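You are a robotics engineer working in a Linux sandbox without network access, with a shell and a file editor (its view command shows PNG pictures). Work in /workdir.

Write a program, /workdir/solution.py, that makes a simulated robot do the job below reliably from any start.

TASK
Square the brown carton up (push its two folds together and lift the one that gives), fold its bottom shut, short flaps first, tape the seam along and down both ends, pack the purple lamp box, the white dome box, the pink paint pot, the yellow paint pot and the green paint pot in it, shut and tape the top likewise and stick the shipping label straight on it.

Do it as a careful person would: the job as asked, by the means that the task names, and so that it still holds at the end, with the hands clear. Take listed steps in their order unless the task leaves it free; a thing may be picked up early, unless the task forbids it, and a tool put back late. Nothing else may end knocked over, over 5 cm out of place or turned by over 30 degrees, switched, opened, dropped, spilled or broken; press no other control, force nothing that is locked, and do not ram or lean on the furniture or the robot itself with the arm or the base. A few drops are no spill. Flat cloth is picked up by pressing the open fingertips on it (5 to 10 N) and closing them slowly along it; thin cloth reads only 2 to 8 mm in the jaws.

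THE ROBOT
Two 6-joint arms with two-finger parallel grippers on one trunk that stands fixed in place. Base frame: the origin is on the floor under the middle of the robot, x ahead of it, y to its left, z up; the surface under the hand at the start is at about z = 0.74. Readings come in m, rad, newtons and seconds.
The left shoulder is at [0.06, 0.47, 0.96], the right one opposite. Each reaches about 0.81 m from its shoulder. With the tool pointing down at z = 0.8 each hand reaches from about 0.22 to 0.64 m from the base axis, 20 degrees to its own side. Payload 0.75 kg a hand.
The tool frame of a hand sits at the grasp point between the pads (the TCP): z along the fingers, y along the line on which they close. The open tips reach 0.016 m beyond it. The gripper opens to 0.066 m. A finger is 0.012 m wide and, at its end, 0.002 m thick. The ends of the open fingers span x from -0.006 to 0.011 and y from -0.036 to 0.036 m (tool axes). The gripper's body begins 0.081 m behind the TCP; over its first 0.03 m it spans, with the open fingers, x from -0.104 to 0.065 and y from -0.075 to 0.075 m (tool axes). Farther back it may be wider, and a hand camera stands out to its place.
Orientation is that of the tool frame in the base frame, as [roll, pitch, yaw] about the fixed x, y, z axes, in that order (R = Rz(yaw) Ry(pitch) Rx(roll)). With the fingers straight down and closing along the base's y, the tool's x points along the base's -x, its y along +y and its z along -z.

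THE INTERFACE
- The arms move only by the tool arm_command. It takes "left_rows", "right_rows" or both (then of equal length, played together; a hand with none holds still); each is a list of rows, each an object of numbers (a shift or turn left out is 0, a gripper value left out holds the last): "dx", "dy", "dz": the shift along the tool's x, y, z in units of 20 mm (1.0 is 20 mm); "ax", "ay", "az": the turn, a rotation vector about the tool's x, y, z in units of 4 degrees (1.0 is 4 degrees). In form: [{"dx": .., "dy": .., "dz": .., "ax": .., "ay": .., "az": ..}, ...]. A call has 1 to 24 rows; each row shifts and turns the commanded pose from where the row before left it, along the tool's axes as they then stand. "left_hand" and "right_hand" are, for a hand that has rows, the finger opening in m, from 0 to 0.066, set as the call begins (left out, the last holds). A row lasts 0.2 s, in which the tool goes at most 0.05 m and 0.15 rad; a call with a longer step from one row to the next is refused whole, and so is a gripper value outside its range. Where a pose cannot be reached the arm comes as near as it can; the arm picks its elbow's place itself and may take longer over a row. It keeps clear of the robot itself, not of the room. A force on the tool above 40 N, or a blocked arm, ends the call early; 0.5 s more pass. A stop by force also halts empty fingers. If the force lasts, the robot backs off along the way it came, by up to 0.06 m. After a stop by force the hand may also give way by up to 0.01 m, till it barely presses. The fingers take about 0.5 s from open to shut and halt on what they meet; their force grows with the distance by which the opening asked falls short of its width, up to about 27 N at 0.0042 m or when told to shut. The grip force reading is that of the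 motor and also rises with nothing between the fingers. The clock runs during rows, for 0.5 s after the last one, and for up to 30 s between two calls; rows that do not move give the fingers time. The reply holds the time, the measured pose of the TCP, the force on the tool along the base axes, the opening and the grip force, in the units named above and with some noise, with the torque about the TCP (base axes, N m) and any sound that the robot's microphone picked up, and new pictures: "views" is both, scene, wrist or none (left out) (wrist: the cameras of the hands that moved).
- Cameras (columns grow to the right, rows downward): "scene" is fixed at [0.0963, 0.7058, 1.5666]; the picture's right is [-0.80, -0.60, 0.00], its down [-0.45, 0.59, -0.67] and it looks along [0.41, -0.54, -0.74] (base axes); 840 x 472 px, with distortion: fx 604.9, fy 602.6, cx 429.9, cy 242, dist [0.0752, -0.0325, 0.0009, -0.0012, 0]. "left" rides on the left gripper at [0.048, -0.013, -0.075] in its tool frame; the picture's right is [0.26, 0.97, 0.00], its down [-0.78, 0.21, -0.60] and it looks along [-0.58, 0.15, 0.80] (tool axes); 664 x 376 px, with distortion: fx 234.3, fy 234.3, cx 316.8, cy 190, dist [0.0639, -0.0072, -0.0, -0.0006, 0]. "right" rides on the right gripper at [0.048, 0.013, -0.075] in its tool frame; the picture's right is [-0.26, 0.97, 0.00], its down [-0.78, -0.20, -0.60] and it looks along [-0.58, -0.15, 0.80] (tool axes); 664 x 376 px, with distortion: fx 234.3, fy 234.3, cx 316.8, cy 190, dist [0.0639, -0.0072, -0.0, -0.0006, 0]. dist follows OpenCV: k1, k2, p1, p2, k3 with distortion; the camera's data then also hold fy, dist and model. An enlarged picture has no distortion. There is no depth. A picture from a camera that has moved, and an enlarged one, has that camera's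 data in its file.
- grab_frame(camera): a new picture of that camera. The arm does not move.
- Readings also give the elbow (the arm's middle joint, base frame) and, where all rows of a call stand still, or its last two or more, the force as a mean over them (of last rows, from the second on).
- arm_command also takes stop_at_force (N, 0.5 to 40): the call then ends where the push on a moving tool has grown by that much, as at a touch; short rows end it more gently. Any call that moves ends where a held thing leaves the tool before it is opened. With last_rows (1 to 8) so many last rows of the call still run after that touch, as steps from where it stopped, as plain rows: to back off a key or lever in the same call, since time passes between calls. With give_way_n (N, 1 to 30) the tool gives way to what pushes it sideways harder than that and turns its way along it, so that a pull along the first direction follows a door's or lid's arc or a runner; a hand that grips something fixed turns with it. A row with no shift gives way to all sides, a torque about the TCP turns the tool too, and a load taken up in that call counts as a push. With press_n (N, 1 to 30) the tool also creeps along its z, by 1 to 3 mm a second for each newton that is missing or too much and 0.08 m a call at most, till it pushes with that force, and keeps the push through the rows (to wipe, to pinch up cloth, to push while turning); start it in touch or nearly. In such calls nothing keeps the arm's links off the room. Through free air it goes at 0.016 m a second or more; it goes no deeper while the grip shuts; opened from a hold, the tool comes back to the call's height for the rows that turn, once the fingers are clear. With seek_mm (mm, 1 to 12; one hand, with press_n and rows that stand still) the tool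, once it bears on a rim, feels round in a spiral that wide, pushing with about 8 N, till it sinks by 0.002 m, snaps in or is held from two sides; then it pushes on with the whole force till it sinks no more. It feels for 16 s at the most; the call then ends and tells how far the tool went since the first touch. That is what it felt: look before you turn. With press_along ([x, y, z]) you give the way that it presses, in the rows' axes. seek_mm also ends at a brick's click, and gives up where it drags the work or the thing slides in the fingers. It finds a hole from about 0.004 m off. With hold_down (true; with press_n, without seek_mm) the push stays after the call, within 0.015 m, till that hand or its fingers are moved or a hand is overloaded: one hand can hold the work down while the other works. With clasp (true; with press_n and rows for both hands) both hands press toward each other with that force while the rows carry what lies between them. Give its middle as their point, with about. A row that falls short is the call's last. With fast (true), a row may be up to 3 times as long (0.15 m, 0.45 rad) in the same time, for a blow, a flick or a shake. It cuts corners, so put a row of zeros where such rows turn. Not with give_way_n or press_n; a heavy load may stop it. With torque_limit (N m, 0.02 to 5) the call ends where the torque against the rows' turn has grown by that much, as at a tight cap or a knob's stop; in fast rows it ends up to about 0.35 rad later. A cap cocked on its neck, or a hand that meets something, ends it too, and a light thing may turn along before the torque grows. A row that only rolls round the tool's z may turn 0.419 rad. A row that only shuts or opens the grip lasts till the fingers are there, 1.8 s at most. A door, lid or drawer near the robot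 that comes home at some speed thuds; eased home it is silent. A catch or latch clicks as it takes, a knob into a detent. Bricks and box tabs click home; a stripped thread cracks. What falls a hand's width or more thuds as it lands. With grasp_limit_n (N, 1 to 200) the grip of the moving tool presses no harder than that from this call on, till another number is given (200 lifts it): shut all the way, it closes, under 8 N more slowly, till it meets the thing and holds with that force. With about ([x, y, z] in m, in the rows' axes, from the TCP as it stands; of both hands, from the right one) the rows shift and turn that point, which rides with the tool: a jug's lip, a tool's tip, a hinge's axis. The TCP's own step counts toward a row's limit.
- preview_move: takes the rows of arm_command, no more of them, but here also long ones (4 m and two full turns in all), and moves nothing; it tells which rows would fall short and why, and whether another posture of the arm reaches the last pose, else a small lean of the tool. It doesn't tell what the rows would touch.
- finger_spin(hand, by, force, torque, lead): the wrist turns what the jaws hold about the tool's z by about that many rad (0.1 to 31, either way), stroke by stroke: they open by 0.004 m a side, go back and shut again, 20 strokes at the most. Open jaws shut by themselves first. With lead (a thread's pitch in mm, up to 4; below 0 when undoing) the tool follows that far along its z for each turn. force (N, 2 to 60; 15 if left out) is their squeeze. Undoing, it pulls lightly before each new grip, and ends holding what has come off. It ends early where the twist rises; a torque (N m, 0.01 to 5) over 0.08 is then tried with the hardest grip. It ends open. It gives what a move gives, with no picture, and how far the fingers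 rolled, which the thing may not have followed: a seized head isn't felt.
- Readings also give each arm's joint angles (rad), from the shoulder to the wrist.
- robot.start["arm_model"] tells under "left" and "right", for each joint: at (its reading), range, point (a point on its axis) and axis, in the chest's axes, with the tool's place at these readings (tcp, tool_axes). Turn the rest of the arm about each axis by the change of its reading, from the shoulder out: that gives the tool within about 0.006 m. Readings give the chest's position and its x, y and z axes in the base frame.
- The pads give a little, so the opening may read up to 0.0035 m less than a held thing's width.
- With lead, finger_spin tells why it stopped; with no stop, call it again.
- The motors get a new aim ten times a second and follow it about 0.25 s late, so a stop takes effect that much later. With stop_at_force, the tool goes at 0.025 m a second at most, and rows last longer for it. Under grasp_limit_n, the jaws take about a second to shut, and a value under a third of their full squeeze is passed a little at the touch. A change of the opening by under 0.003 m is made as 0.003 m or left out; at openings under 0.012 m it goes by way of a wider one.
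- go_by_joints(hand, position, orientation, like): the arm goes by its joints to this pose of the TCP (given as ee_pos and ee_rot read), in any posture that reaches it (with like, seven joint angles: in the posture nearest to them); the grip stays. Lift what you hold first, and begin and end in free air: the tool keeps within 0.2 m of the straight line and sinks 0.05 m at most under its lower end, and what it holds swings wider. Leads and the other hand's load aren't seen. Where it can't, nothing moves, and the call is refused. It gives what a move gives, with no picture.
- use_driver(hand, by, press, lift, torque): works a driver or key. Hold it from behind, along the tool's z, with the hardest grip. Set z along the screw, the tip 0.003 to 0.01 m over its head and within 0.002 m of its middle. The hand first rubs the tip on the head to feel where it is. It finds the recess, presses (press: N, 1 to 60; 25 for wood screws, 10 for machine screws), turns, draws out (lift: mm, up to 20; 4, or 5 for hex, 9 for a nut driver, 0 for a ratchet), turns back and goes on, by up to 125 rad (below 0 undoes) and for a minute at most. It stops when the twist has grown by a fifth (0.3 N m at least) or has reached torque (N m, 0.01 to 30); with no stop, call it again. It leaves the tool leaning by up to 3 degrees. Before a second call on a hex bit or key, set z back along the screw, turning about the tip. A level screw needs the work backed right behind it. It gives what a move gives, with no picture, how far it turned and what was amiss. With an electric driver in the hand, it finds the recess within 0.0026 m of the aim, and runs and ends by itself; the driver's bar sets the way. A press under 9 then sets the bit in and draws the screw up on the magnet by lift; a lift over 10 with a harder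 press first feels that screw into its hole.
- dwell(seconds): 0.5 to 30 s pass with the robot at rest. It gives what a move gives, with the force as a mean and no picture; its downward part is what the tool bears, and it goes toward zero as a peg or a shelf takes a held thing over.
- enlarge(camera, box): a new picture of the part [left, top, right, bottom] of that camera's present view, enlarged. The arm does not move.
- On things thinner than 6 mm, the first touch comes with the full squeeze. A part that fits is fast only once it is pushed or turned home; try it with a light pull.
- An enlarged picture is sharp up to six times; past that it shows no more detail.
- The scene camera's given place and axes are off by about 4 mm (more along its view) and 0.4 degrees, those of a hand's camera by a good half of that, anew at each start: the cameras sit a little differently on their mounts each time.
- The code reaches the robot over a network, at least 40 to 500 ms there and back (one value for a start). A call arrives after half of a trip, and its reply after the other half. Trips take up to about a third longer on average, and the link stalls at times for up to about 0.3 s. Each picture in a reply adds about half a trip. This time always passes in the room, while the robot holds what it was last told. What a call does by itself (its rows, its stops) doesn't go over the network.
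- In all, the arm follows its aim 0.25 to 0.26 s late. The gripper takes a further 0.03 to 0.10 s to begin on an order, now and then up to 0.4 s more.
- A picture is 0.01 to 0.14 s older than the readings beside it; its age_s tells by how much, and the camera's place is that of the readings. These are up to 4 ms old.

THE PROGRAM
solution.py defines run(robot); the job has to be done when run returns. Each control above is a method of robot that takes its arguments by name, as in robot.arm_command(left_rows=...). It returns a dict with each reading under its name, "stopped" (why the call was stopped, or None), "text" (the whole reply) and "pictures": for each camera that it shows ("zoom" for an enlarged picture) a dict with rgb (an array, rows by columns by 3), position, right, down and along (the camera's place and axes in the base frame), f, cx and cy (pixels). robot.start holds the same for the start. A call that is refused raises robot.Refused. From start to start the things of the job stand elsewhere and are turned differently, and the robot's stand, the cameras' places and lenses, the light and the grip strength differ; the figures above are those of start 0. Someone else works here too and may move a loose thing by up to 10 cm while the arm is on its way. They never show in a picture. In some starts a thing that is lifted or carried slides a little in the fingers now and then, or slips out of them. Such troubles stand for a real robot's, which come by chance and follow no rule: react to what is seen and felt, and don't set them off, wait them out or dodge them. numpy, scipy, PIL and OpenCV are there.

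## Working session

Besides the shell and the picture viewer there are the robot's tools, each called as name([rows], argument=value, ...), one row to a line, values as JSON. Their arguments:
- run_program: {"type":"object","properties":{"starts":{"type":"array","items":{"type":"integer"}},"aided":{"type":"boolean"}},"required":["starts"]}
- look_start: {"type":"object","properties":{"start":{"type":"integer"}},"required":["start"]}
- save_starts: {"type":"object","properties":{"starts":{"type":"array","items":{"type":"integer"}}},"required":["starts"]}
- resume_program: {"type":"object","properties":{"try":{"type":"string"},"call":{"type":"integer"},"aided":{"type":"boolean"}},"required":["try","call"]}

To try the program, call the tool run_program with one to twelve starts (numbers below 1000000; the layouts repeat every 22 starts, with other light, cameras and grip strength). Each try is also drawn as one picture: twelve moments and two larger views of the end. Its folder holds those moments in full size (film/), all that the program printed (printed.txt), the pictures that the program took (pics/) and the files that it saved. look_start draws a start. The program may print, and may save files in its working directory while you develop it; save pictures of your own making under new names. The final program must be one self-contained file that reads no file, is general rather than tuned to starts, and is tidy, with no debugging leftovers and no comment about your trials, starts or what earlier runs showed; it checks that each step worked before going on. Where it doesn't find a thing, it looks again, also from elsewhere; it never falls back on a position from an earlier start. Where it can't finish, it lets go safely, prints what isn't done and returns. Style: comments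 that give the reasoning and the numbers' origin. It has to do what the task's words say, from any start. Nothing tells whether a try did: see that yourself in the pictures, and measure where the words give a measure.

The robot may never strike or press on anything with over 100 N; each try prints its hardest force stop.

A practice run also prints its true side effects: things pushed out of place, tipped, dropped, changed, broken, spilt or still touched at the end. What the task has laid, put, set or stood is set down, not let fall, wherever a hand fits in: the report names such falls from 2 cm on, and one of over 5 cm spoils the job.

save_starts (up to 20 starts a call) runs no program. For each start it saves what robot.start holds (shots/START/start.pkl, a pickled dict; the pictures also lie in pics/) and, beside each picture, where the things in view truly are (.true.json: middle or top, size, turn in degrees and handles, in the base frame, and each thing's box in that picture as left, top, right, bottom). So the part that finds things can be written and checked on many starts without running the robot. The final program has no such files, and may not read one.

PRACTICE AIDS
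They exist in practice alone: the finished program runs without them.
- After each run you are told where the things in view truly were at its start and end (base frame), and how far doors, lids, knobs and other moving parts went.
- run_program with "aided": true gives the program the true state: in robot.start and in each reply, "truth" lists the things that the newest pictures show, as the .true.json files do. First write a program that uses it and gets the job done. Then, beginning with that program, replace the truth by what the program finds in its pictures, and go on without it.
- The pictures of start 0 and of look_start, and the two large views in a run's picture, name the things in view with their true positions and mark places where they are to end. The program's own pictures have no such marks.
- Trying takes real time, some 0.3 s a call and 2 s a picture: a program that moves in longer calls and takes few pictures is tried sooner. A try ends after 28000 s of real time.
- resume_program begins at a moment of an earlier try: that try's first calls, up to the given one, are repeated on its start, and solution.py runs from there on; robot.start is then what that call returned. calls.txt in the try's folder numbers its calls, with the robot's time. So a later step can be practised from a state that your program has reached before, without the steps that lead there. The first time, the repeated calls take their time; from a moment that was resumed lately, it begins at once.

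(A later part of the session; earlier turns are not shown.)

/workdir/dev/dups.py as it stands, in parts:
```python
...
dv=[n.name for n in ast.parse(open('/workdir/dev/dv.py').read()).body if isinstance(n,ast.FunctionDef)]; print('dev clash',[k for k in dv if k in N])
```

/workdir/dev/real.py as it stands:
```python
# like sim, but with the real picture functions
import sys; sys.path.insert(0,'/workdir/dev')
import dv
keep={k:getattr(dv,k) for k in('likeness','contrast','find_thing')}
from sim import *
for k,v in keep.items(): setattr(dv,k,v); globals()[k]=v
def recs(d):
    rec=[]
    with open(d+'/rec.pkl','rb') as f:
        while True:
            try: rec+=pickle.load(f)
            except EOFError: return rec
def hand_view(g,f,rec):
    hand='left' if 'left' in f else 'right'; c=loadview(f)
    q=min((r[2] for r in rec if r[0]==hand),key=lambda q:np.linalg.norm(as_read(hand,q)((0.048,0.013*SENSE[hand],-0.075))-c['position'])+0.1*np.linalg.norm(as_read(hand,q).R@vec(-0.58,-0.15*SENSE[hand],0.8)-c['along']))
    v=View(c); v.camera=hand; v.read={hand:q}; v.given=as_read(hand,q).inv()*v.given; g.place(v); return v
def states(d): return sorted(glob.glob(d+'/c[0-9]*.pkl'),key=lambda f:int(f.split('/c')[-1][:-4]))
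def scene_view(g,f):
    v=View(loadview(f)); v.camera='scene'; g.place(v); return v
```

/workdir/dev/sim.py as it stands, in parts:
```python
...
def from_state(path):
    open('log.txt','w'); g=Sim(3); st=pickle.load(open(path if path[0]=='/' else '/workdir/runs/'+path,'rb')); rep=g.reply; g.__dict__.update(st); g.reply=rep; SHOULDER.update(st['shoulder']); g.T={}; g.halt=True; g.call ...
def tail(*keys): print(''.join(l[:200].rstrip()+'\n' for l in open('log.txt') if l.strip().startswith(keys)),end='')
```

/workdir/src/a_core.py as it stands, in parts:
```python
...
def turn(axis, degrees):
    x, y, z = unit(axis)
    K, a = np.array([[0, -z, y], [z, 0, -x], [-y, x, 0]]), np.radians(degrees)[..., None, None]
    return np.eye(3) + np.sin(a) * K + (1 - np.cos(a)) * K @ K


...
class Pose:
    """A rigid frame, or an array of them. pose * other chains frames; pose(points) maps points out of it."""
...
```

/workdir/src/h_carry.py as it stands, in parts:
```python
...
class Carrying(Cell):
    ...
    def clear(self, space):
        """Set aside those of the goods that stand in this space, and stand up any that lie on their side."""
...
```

```bash
cd /workdir && python dev/dups.py; grep -n "tipped" dev/*.py | head -20; wc -l src/*; cat dev/dv.py
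```

```text
{} {'__init__': ['Rig', 'Cell']}
attr/method clash ['place']
unused []
dev clash ['tipped']
dev/dv.py:65:def tipped(p,R,tip=(0.004,0,0.016)): return Pose(np.array(p,float)-R@np.array(tip,float),R)
dev/e_flaps.py:6:GR=tipped([-0.0,0.087,-0.108],axes_zy([np.sin(az),0,np.cos(az)],-Y))
dev/e_gun.py:5:H=tipped([-0.029,-0.017,-0.010],turn(Y,-18)@axes_zy(-Z,Y),(0.0045,0,0.016))
dev/e_stand.py:6:GR=tipped([-0.025,0.087,-0.108],axes_zy([np.sin(az),0,np.cos(az)],Y))
dev/t_tip.py:7:    v=scene_view(g,f'{d}/pics/{f}.png'); t=time.time(); p=find_tipped_pot('pink',[v],last); print(f,p and (p.p,p.R[:,2]),round(time.time()-t,1))
dev/t_tip.py:10:    v=hand_view(g,f,rec); p=find_tipped_pot('pink',[v],last); print(f[-12:],p and (p.p,p.R[:,2]))
dev/t_tip.py:11:# upright pots must not look tipped
dev/t_tip.py:17:        if find_tipped_pot(n,vs,g.things[n]): print('FALSE',n)
dev/t_tip.py:20:        if find_tipped_pot(n,[v],g.things[n]): print('FALSE hand',n)
dev/t_tip2.py:8:        if find_tipped_pot(n,vs,g.things[n]): print('FALSE',n)
dev/t_tip2.py:13:        if find_tipped_pot(n,[v],g.things[n]): print('FALSE hand',n)
dev/t_tip3.py:11:        fit,pose=max((fit_thing(v,[im],n,p) for p in P),key=lambda f:f[0]); print(n[0],'disc',round(fit,2),end=' '); find_tipped_pot(n,[v],pose)
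     6 src/0_head.txt
   274 src/a_core.py
   231 src/b_rig.py
   130 src/c_carton.py
   148 src/d_calib.py
   220 src/e_plan.py
   266 src/f_see.py
   282 src/g_cell.py
   197 src/h_carry.py
   231 src/i_square.py
   172 src/j_turn.py
    85 src/k_flaps.py
   239 src/l_tape.py
    84 src/m_label.py
    93 src/p_job.py
  2658 total
# development helpers: loads the source parts into one namespace
import glob, os, pickle, builtins, time, json
for _f in sorted(glob.glob('/workdir/src/*.py')): exec(compile(open(_f).read(),_f,'exec'))
np.set_printoptions(precision=4,suppress=True,linewidth=200)
def log(*a):
    with open('log.txt','a') as f: builtins.print(*a,file=f)
SHORT={'brown carton':'C'}
class DevRig(Job):
    T={}
    def __init__(s,robot,state=None):
        s.T={}; s.n=0; s.track=[]
        for t in robot.start.get('truth') or []: s.T[t['name']]=t
        if state:
            st=pickle.load(open(state,'rb')); s.blank(); s.__dict__.update(st); s.robot=robot; SHOULDER.update(st.get('shoulder',{}))
            for a in s.arms.values():
                for k,v in Arm(a.hand).__dict__.items(): a.__dict__.setdefault(k,v)
            if isinstance(s.packed,list): s.packed={n:s.carton.deck.inv()*s.things.pop(n) for n in s.packed}
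            if 'backdrop' not in st and hasattr(robot,'arm_command'): old_backdrop(s,os.path.dirname(state))
            if 'edge' not in st: s.bound_table(); s.set_bias()
        else: Job.__init__(s,robot)
    def set_bias(s):
        if 'brown carton' in s.T: s.bias=(s.carton.slabs()[0].pose.p-s.T['brown carton']['centre'])*[1,1,0]
    def call(s,name,**a):
        r=Rig.call(s,name,**a); s.n+=1
        for t in r.get('truth') or []: t['n']=s.n; s.T[t['name']]=t
        if 'left_ee_pos' in r:
            with open('rec.pkl','ab') as f: pickle.dump([(h,None,s.read_joints(h),s.arms[h].q-s.arms[h].offset,s.arms[h].drive,s.arms[h].weight,r[h+'_force'],r[h+'_wrist_torque'],s.n) for h in HANDS if s.arms[h].sent is not None],f)
            extra=[l for l in r['text'].split('\n') if not l.startswith(('stops so far','left_','right_','clock','chest','left joints','right joints'))]
            if extra or r['stopped']: log('   call',s.n,r['stopped'],extra)
        return r
    def save(s,name):
        d={k:v for k,v in s.__dict__.items() if k not in('robot','views','track')}; d['shoulder']=dict(SHOULDER); d['reply']={k:v for k,v in s.reply.items() if k!='pictures'}
        pickle.dump(d,open(f'c{s.n}.pkl','wb')); log('SAVED',name,'after call',s.n)
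    def rep(s,tag='',hands=HANDS):
        o=f"[{tag}] n={s.n} t={s.reply['clock']}"
        for h in hands:
            p=s.at(h); a=s.arms[h].aim
            o+=f"\n   {h[0]} p={np.round(p.p,3)} e={np.round((p.p-a.p)*1000).astype(int)} a={np.round(np.degrees(rotvec(p.R@a.R.T)),1)} F={np.round(s.reply[h+'_force']).astype(int)} w={s.reply[h+'_width']} eq={np.round(np.degrees(s.joints(h)-s.arms[h].q),1)} q={np.round(s.joints(h),2)}"
        log(o)
    def car(s,tag=''):
        o=f'   CARTON {tag} n={s.n}:'
        t=s.T.get('brown carton')
        if t: o+=f"{'' if t.get('n')==s.n else ' (old)'} c={t['centre']} yaw={t['yaw']} tilt={t['tilt']}"
        for n,t in sorted(s.T.items(),key=lambda kv:kv[0].split()[-2:][::-1]+[kv[0]]):
            if 'now' in t and t.get('n')==s.n:
                w=n.split()[2:]; o+=f" {w[0][0].upper()}{w[1][0]}={t['now']:.0f}"
        log(o)
    def true_carton(s):
        t=s.T['brown carton']; P={k[13:]:v for k,v in s.T.items() if k.startswith('brown carton ') and 'pivot' in v}
        fresh={k:v for k,v in P.items() if v.get('n')==t.get('n')}
        x=rot_z(np.radians(t['yaw']+180))[:,0]
        z=[-np.array(v['axis']) if False else np.array(v['axis']) for k,v in fresh.items() if k.endswith('wall')]
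        return t,fresh
def loadview(path):
    c=json.load(open(path.replace('.png','.json'))); c['rgb']=cv2.imread(path)[:,:,::-1].copy(); return c
def show(ims,cols=2,scale=1.0,out='/workdir/v/m1.png'):
    h=max(i.shape[0] for i in ims); w=max(i.shape[1] for i in ims); rows=(len(ims)+cols-1)//cols
    M=np.zeros((h*rows,w*cols,3),np.uint8)
    for k,i in enumerate(ims): M[k//cols*h:k//cols*h+i.shape[0],k%cols*w:k%cols*w+i.shape[1]]=i
    cv2.imwrite(out,cv2.resize(M,None,fx=scale,fy=scale,interpolation=cv2.INTER_AREA)[:,:,::-1])
def dots(im,uv,col=(0,255,0),r=1):
    for p in uv:
        if np.all(np.abs(p)<3000): cv2.circle(im,(int(round(p[0]*4)),int(round(p[1]*4))),int(r*4),col,-1,cv2.LINE_AA,2)
    return im
def tipped(p,R,tip=(0.004,0,0.016)): return Pose(np.array(p,float)-R@np.array(tip,float),R)
def snap(g,c=(0.47,0.03,0.83),r=(0.2,0.27,0.12)): return g.look('scene',Slab(Pose(c),r).corners())
def gunlog(g,tag=''):
    t=g.T['red tape gun']; p=g.at('right').inv()
    c=p(t['centre']); h=p(t['handles'][0])
    log(f"   GUN {tag} n={g.n}/{t['n']} c={t['centre']} yaw={t['yaw']} tilt={t['tilt']} in tool: c={np.round(c*1000)} h={np.round(h*1000)} w={g.opening('right')} ff={g.reply['right_finger_force']} F={np.round(g.reply['right_force'],1)} T={g.reply['right_wrist_torque']}",[k for k in t if k not in('name','centre','size','yaw','tilt','foot_top_z','handles','n')])
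TIPC=vec(0.0045,0,0.016)
def touch(point,R,push,opening=0.0,depth=0.0):
    "tool pose whose tip's foremost corner touches the plane through point (push = direction into it)"
    push=unit(push); back=0.0055*abs(R[:,0]@push)+(opening/2+0.002)*abs(R[:,1]@push)
    return Pose(np.array(point,float)+push*(depth-back)-R@TIPC,R)
def tcarton(g):
    "centre frame of the tube from the truth: x along long wall, z toward top flaps"
    T={k[13:]:v for k,v in g.T.items() if k.startswith('brown carton ') and v.get('n')==g.n and 'pivot' in v}
    return T
def parts(g):
    for k,v in sorted(tcarton(g).items()): log('      ',k,v['centre'],v['axis'],v['now'])
def reach(hand,*poses):
    for P in poses: builtins.print(hand,np.round(P.p,3),np.round(P.R[:,2],2),[np.round(q,2) for q in postures(hand,P)])
def swing(hand,a,b,point,n=12,arc=0.0):
    "wrist joints go straight from a to b while the tool-fixed point goes straight"
    pa,pb=forward(hand,a)(point),forward(hand,b)(point); out=[]; q=a.copy()
    for t in np.arange(1,n+1)/n:
        q=np.r_[q[:3],(a+(b-a)*t)[3:]]; goal=pa+(pb-pa)*t+Z*arc*np.sin(np.pi*t)
        for _ in range(8):
            P,ax,pt=chain(hand,q); p=P(point); J=np.cross(ax[:3],p-pt[:3]).T
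            q[:3]+=np.clip(np.linalg.solve(J,goal-p),-0.2,0.2)
        out.append(q.copy())
    return out

def settle(g,hand,n=2):
    arm=g.arms[hand]
    for _ in range(n):
        arm.trim=arm.trim+(arm.q-g.joints(hand))*0.9; g.play({hand:[arm.q]*2})
def drawshape(im,view,shape,k=0,col=(0,255,0)):
    E=[(a,b) for a in range(8) for b in range(a) if bin(a^b).count('1')==1]
    for p,R,h in zip(shape.p[k],shape.R[k],shape.half):
        c=Slab(Pose(p,R),h).corners()
        for a,b in E:
            uv=view.project(np.linspace(c[a],c[b],6))
            if np.abs(uv).max()<999: cv2.polylines(im,[np.round(uv*4).astype(np.int32)],False,col,1,cv2.LINE_AA,2)
    return im
NAMES={'lamp':'purple lamp box','dome':'white dome box','pink':'pink paint pot','yellow':'yellow paint pot','green':'green paint pot','feeder':'label feeder','label':'shipping label'}
def things_from_truth(g):
    for k,n in list(NAMES.items())+[('gun',n) for n in g.T if 'tape gun' in n]:
        if n in g.T and k!='feeder': t=g.T[n]; g.things[k]=Pose(t['centre'],turn(Z,t['yaw']))
def carton_from_truth(g):
    "fits the carton's frame to the true places of its parts; flaps that are not listed keep their angle"
    n=max(v.get('n',0) for k,v in g.T.items() if k.startswith('brown carton'))
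    P={k[13:]:v for k,v in g.T.items() if k.startswith('brown carton ') and 'pivot' in v and v.get('n',0)==n}
    C=Carton(Pose(),g.carton.opened,g.carton.flaps)
    for k,v in P.items():
        w=k.split()
        if w[1]=='wall': C.opened=v['now'] if w[0]!='back' else 180-v['now']
        else: C.flaps[w[0],1 if w[1]=='top' else -1]=v['now']
    S={s.name:s for s in C.slabs()}; a=[]; b=[]
    for k,v in P.items():
        w=k.split(); e={'wall':0,'top':1,'bottom':-1}[w[1]]
        a.append(S[w[0],e].pose.p); b.append(v['centre'])
        if e: a.append(C.flap(w[0],e)[0].p); b.append(v['pivot'])
    if g.T['brown carton'].get('n',0)==n: a.append(S['front',0].pose.p); b.append(g.T['brown carton']['centre'])
    a,b=np.array(a),np.array(b); R=Rotation.align_vectors(b-b.mean(0),a-a.mean(0))[0].as_matrix()
    C.pose=Pose(b.mean(0)-R@a.mean(0),R); return C
def _see(g,*a,**k):
    g.carton=carton_from_truth(g); things_from_truth(g); m=g.carton.middle
    log('   truth carton',np.round(m.p,4),'x',np.round(m.R[:,0],3),'z',np.round(m.R[:,2],3),g.carton.opened)
def _saw(g,view,sil,c):
    free=[(w,c.end_up) for w in LONG_WALLS] if c.stands else []
    pickle.dump(([view],g.carton,free,c,g.T,g.n,[sil]),open(f'see{g.n:03d}.pkl','wb'))
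    o=f'   SAW n={g.n} d={sil.disagreement(c):.3f} moved={g.carton.middle.gap(c.middle)[0]*1000:.0f} mid={np.round(c.middle.p,3)} open={c.opened:.1f} '+' '.join(f'{k[0][0]}{k[1]}={c.flaps[k]:.0f}' for k in free)
    try:
        t=carton_from_truth(g); b=getattr(g,'bias',np.zeros(3)); o+=f' | err={np.round((c.middle.p-t.middle.p-b)*1000,1)} {np.round(np.degrees(rotvec(c.pose.R@t.pose.R.T)),1)} true open={t.opened:.0f} '+' '.join(f'{t.flaps[k]:.0f}' for k in free)
    except Exception as e: o+=' no truth'
    log(o)
def _sawt(g,name,seen):
    t=truth_of(g,name) if g.T else None; b=getattr(g,'bias',np.zeros(3))
    log('   SAW',name,g.n,seen and np.round((seen.p-g.things[name].p)*1000,1),'err',seen and t and (np.round((seen.p-t.p-b)*1000,1),round((seen.gap(t)[1]+2)%SYMMETRY[name]-2,1)))
DevRig.saw=_saw; DevRig.saw_thing=_sawt
def _note(g,tag): g.rep(tag); g.car()
DevRig.note=_note
def roll(g,tag):
    H=g.at('right')*g.gun_held; G=g.carton.deck.inv()*H; b=getattr(g,'bias',np.zeros(3))
    t=g.T['red tape gun']; c=H.inv()(t['centre']+b); d=H.inv()(t['handles'][0]+b)-c
    pry=np.degrees(np.arctan2(-d[1],-d[0]))-10.7; dr=np.degrees(np.arctan2(d[2],-d[0]))
    true=G*Pose(c,turn(Z,pry)@turn(Y,dr))
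    log(f"  {np.round(np.array(tag)*[1000,1000,1,1,1]).astype(int)} n={g.n} roller={np.round(G(ROLLER)*1000).astype(int)} true={np.round(true(ROLLER)*1000).astype(int)} pitch={np.degrees(np.arctan2(G.R[2,0],-G.R[0,0])):.0f} pry={pry:.0f} dr={dr:.0f} c={np.round(c*1000).astype(int)} t6={g.bears('right')[5]:.2f} w={g.opening('right')*1000:.1f} ff={g.reply['right_finger_force']:.0f} C={np.round(np.array(g.T['brown carton']['centre'][:2])*1000).astype(int)}")
def gq(g,x,z,pitch,ang=0,f=0,near=None):
    q=g.right.solve(g.gun_on_deck(np.array(x),z,pitch)*g.gun_held.inv(),near)
    return g.right.pressing(q,-f*(g.carton.deck.R@vec(np.sin(np.radians(ang)),0,np.cos(np.radians(ang)))),g.gun_held(ROLLER))
def rolls(g,stops,speed=0.03,spin=15,hold=1):
    stops=np.array([g.last_stop]+list(stops),float); out=[]; q=g.right.q
    for a,b in zip(stops,stops[1:]):
        n=int(np.max(np.abs(b-a)[:3]/(0.012,0.012,5)))+1
        for x,z,p,fx,fz in np.linspace(a,b,n+1)[1:]:
            q=g.right.solve(g.gun_on_deck(np.array(x),z,p)*g.gun_held.inv(),q)
            out.append(g.right.pressing(q,g.carton.deck.R@vec(fx,0,fz),g.gun_held(ROLLER)))
    g.last_stop=stops[-1]; g.move(right=out,speed=speed,spin=spin,hold=hold); roll(g,np.round(stops[-1],3))
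    return (g.carton.deck.inv()*g.at('right')*g.gun_held)(ROLLER)
def gunsweep(g,stops):
    out=[]; q=g.right.q
    for x,z,p in stops:
        q=g.right.solve(g.gun_on_deck(np.array(x),z,p)*g.gun_held.inv(),q); s=Shape.arm('right',q,0.022,g.right.load)
        out+=[Slab(Pose(p,R),h) for p,R,h in zip(s.p[0],s.R[0],s.half)]
    return out

def guarded(f):
    import traceback
    def run(robot):
        try: f(robot)
        except Exception: log(traceback.format_exc()); builtins.print('EXC',traceback.format_exc().splitlines()[-1])
    return run
def truth_of(g,k):
    t=g.T.get(NAMES.get(k,'red tape gun')); return t and Pose(t['centre'],turn(Z,t['yaw']))

def _sawr(g,name,seen):
    t=truth_of(g,name) if g.T else None; b=getattr(g,'bias',np.zeros(3)); last=g.things[name]
    if not seen or last.gap(seen)[0]>0.006 or (t and np.linalg.norm((t.p-last.p+b)[:2])>0.007):
        log('   ROUND',name,g.n,'moved',seen and np.round((seen.p-last.p)*1000),'true',t and np.round((t.p+b-last.p)*1000))
def _held(g,hand,name,tag):
    if name=='gun' and 'red tape gun' in g.T: return droop(g,tag)
    t=g.T.get(NAMES.get(name,'red tape gun')); b=getattr(g,'bias',np.zeros(3))
    if t: log(f"   HELD {name} {tag} n={g.n}/{t.get('n')} w={g.opening(hand)} in tool={np.round(g.at(hand).inv()(t['centre']+b)*1000)} tilt={t.get('tilt')} yaw={t['yaw']}"+(f" deck={np.round(g.carton.deck.inv()(t['centre']+b)*1000)}" if tag in('placed','laid','stuck') else ''))
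def _trouble(g,e):
    import traceback
    log('TROUBLE',g.n,e,' '.join(f'{f.name}:{f.lineno}' for f in traceback.extract_tb(e.__traceback__)[1:])); g.note('trouble')
    if getattr(g,'halt',False): raise RuntimeError(str(e))
DevRig.saw_round=_sawr; DevRig.held=_held; DevRig.trouble=_trouble
def work(g,first=0,last=99):
    for k,st in list(enumerate(g.steps()))[first:last]:
        g.k=k; t0=time.process_time(); log(f'=== {k} {st[1].__name__}',*st[2:],'n',g.n,'clock',g.reply['clock']); g.attempt(*st[1:])
    g.look_round(); g.save('end'); log('DONE',g.reply['clock'],'cpu',time.process_time())
def droop(g,tag=''):
    t=g.T['red tape gun']; p=(g.at('right')*GUN_GRIP.inv()).inv(); b=getattr(g,'bias',np.zeros(3))
    c=p(t['centre']+b); h=p(t['handles'][0]+b); d=h-c
    log(f"   DROOP {tag} n={g.n}/{t['n']} t={g.reply['clock']} {np.degrees(np.arctan2(d[2],-d[0])):.1f} yaw {np.degrees(np.arctan2(-d[1],-d[0])):.1f} c={np.round(c*1000)} h={np.round(h*1000)} tilt={t['tilt']} w={g.opening('right')} ff={g.reply['right_finger_force']} model={np.round(np.degrees(rotvec((GUN_GRIP*g.gun_held).R)),1)}")
def old_backdrop(g,d):
    st=d.split('start')[1]; d=[x for x in sorted(glob.glob(f'/workdir/runs/*_start{st}'))[::-1] if glob.glob(x+'/pics/00[56]_scene.png') and glob.glob(x+'/see02*.pkl')][0]
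    v=View(loadview(sorted(glob.glob(d+'/pics/00[56]_scene.png'))[0])); v.camera='scene'; g.place(v)
    keep=g.carton; g.carton=pickle.load(open(sorted(glob.glob(d+'/see02*.pkl'))[0],'rb'))[1]; g.paint_out(v); g.carton=keep
def _sawp(g,name,seen):
    t=truth_of(g,name) if g.T else None; b=getattr(g,'bias',np.zeros(3)); o=f'   PACKED {name} n={g.n} seen={bool(seen)} at={np.round(g.packed[name].p[:2]*1000)} jut={g.jut(name)*1000:.0f}'
    if t:
        try:
            d=carton_from_truth(g).deck.inv()*t; o+=f" true={np.round(d.p*1000)} ({g.T[NAMES[name]].get('n')}) tilt={g.T[NAMES[name]].get('tilt')}"
        except Exception: pass
    log(o)
DevRig.saw_packed=_sawp
```

```bash
cd /workdir && cat solution.py | head -60; cat dev/r.sh; cat dev/full.py; cat dev/build.py
```

```text
import sys; sys.path.insert(0,'/workdir/dev')
from dv import *
@guarded
def run(robot):
    g=DevRig(robot,'/workdir/runs/092_start20/c122.pkl'); g.halt=False
    def move_pink():
        g.clear([Slab(Pose(g.things['pink'].p),(0.01,0.01,0.01))])
    g.attempt(move_pink); g.look_round(); log(g.T['pink paint pot'],g.things['pink'].p)
#!/bin/bash
# r.sh RUN CALL FIRST [LAST] [HALT]: solution.py = resume script
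cat > /workdir/solution.py <<F
import sys; sys.path.insert(0,'/workdir/dev')
from dv import *
@guarded
def run(robot):
    g=DevRig(robot,'/workdir/runs/$1/c$2.pkl'); g.halt=${5:-True}
    work(g,$3,${4:-99})
F
import sys; sys.path.insert(0,'/workdir/dev')
from dv import *
@guarded
def run(robot):
    g=DevRig(robot)
    g.survey(); g.set_bias(); log('bias',g.bias,g.edge); work(g)
# src/*.py -> one tidy file, without the development calls
import ast,glob,re,sys
src=open('/workdir/src/0_head.txt').read()+''.join(open(f).read() for f in sorted(glob.glob('/workdir/src/*.py')))
DEV={'note','save','saw','saw_thing','saw_round','saw_packed','held','trouble'}
def dev(e):
    if isinstance(e,ast.IfExp): return dev(e.body)
    if not isinstance(e,ast.Call): return False
    f=e.func
    return (isinstance(f,ast.Name) and f.id in('log','roll')) or (isinstance(f,ast.Attribute) and f.attr in DEV and getattr(f.value,'id','')=='self')
drop=set()
for n in ast.walk(ast.parse(src)):
    if isinstance(n,ast.Expr) and dev(n.value): drop|=set(range(n.lineno,n.end_lineno+1))
out=''.join(l for i,l in enumerate(src.splitlines(True),1) if i not in drop)
out=out.replace('        self.blank()\n\n    def blank(self):\n','').replace('            self.views = views\n','')
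ast.parse(out); open(sys.argv[1] if sys.argv[1:] else '/workdir/solution.py','w').write(out); print(out.count('\n'),'lines')
```

```bash
cd /workdir && sed -i 's/^def tipped(p,R,tip/def tip_at(p,R,tip/' dev/dv.py && python dev/dups.py && cd dev && cat > t_x.py <<'E'
from real import *
import dv
g=from_state('092_start20/c122.pkl'); g.things['pink']=Pose((0.6367,0.2997,0.763),turn(Z,34)@turn(Y,90)); dv.find_thing=lambda *a,**k:None
g.clear(WORK_SPACE); tail('clear','carry'); print(g.things['pink'].p,g.things['pink'].R[:,2])
E
time python t_x.py
```

```text
{} {'__init__': ['Rig', 'Cell']}
attr/method clash ['place']
unused []
dev clash ['tip_at']Traceback (most recent call last):
  File "/workdir/dev/t_x.py", line 4, in <module>
    g.clear(WORK_SPACE); tail('clear','carry'); print(g.things['pink'].p,g.things['pink'].R[:,2])
    ~~~~~~~^^^^^^^^^^^^
  File "/workdir/src/h_carry.py", line 127, in clear
    self.carry(name, spots[best], price[best], np.outer([-1, 1], [30, 45, 60]).ravel() if tipped(here) else (-20, 0, 20))
    ~~~~~~~~~~^^^^^^^^^^^^^^^^^^^^^^^^^^^^^^^^^^^^^^^^^^^^^^^^^^^^^^^^^^^^^^^^^^^^^^^^^^^^^^^^^^^^^^^^^^^^^^^^^^^^^^^^^^^
  File "/workdir/src/h_carry.py", line 99, in carry
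    hand, opening, grip, pick, place = self.plan_carry(name, goals, price, way_down, leans)
                                       ~~~~~~~~~~~~~~~^^^^^^^^^^^^^^^^^^^^^^^^^^^^^^^^^^^^^
  File "/workdir/src/h_carry.py", line 47, in plan_carry
    raise NoRoom(f"neither hand can move the {name}")
dv.NoRoom: neither hand can move the pink

real	0m0.825s
user	0m0.952s
sys	0m0.068s
```

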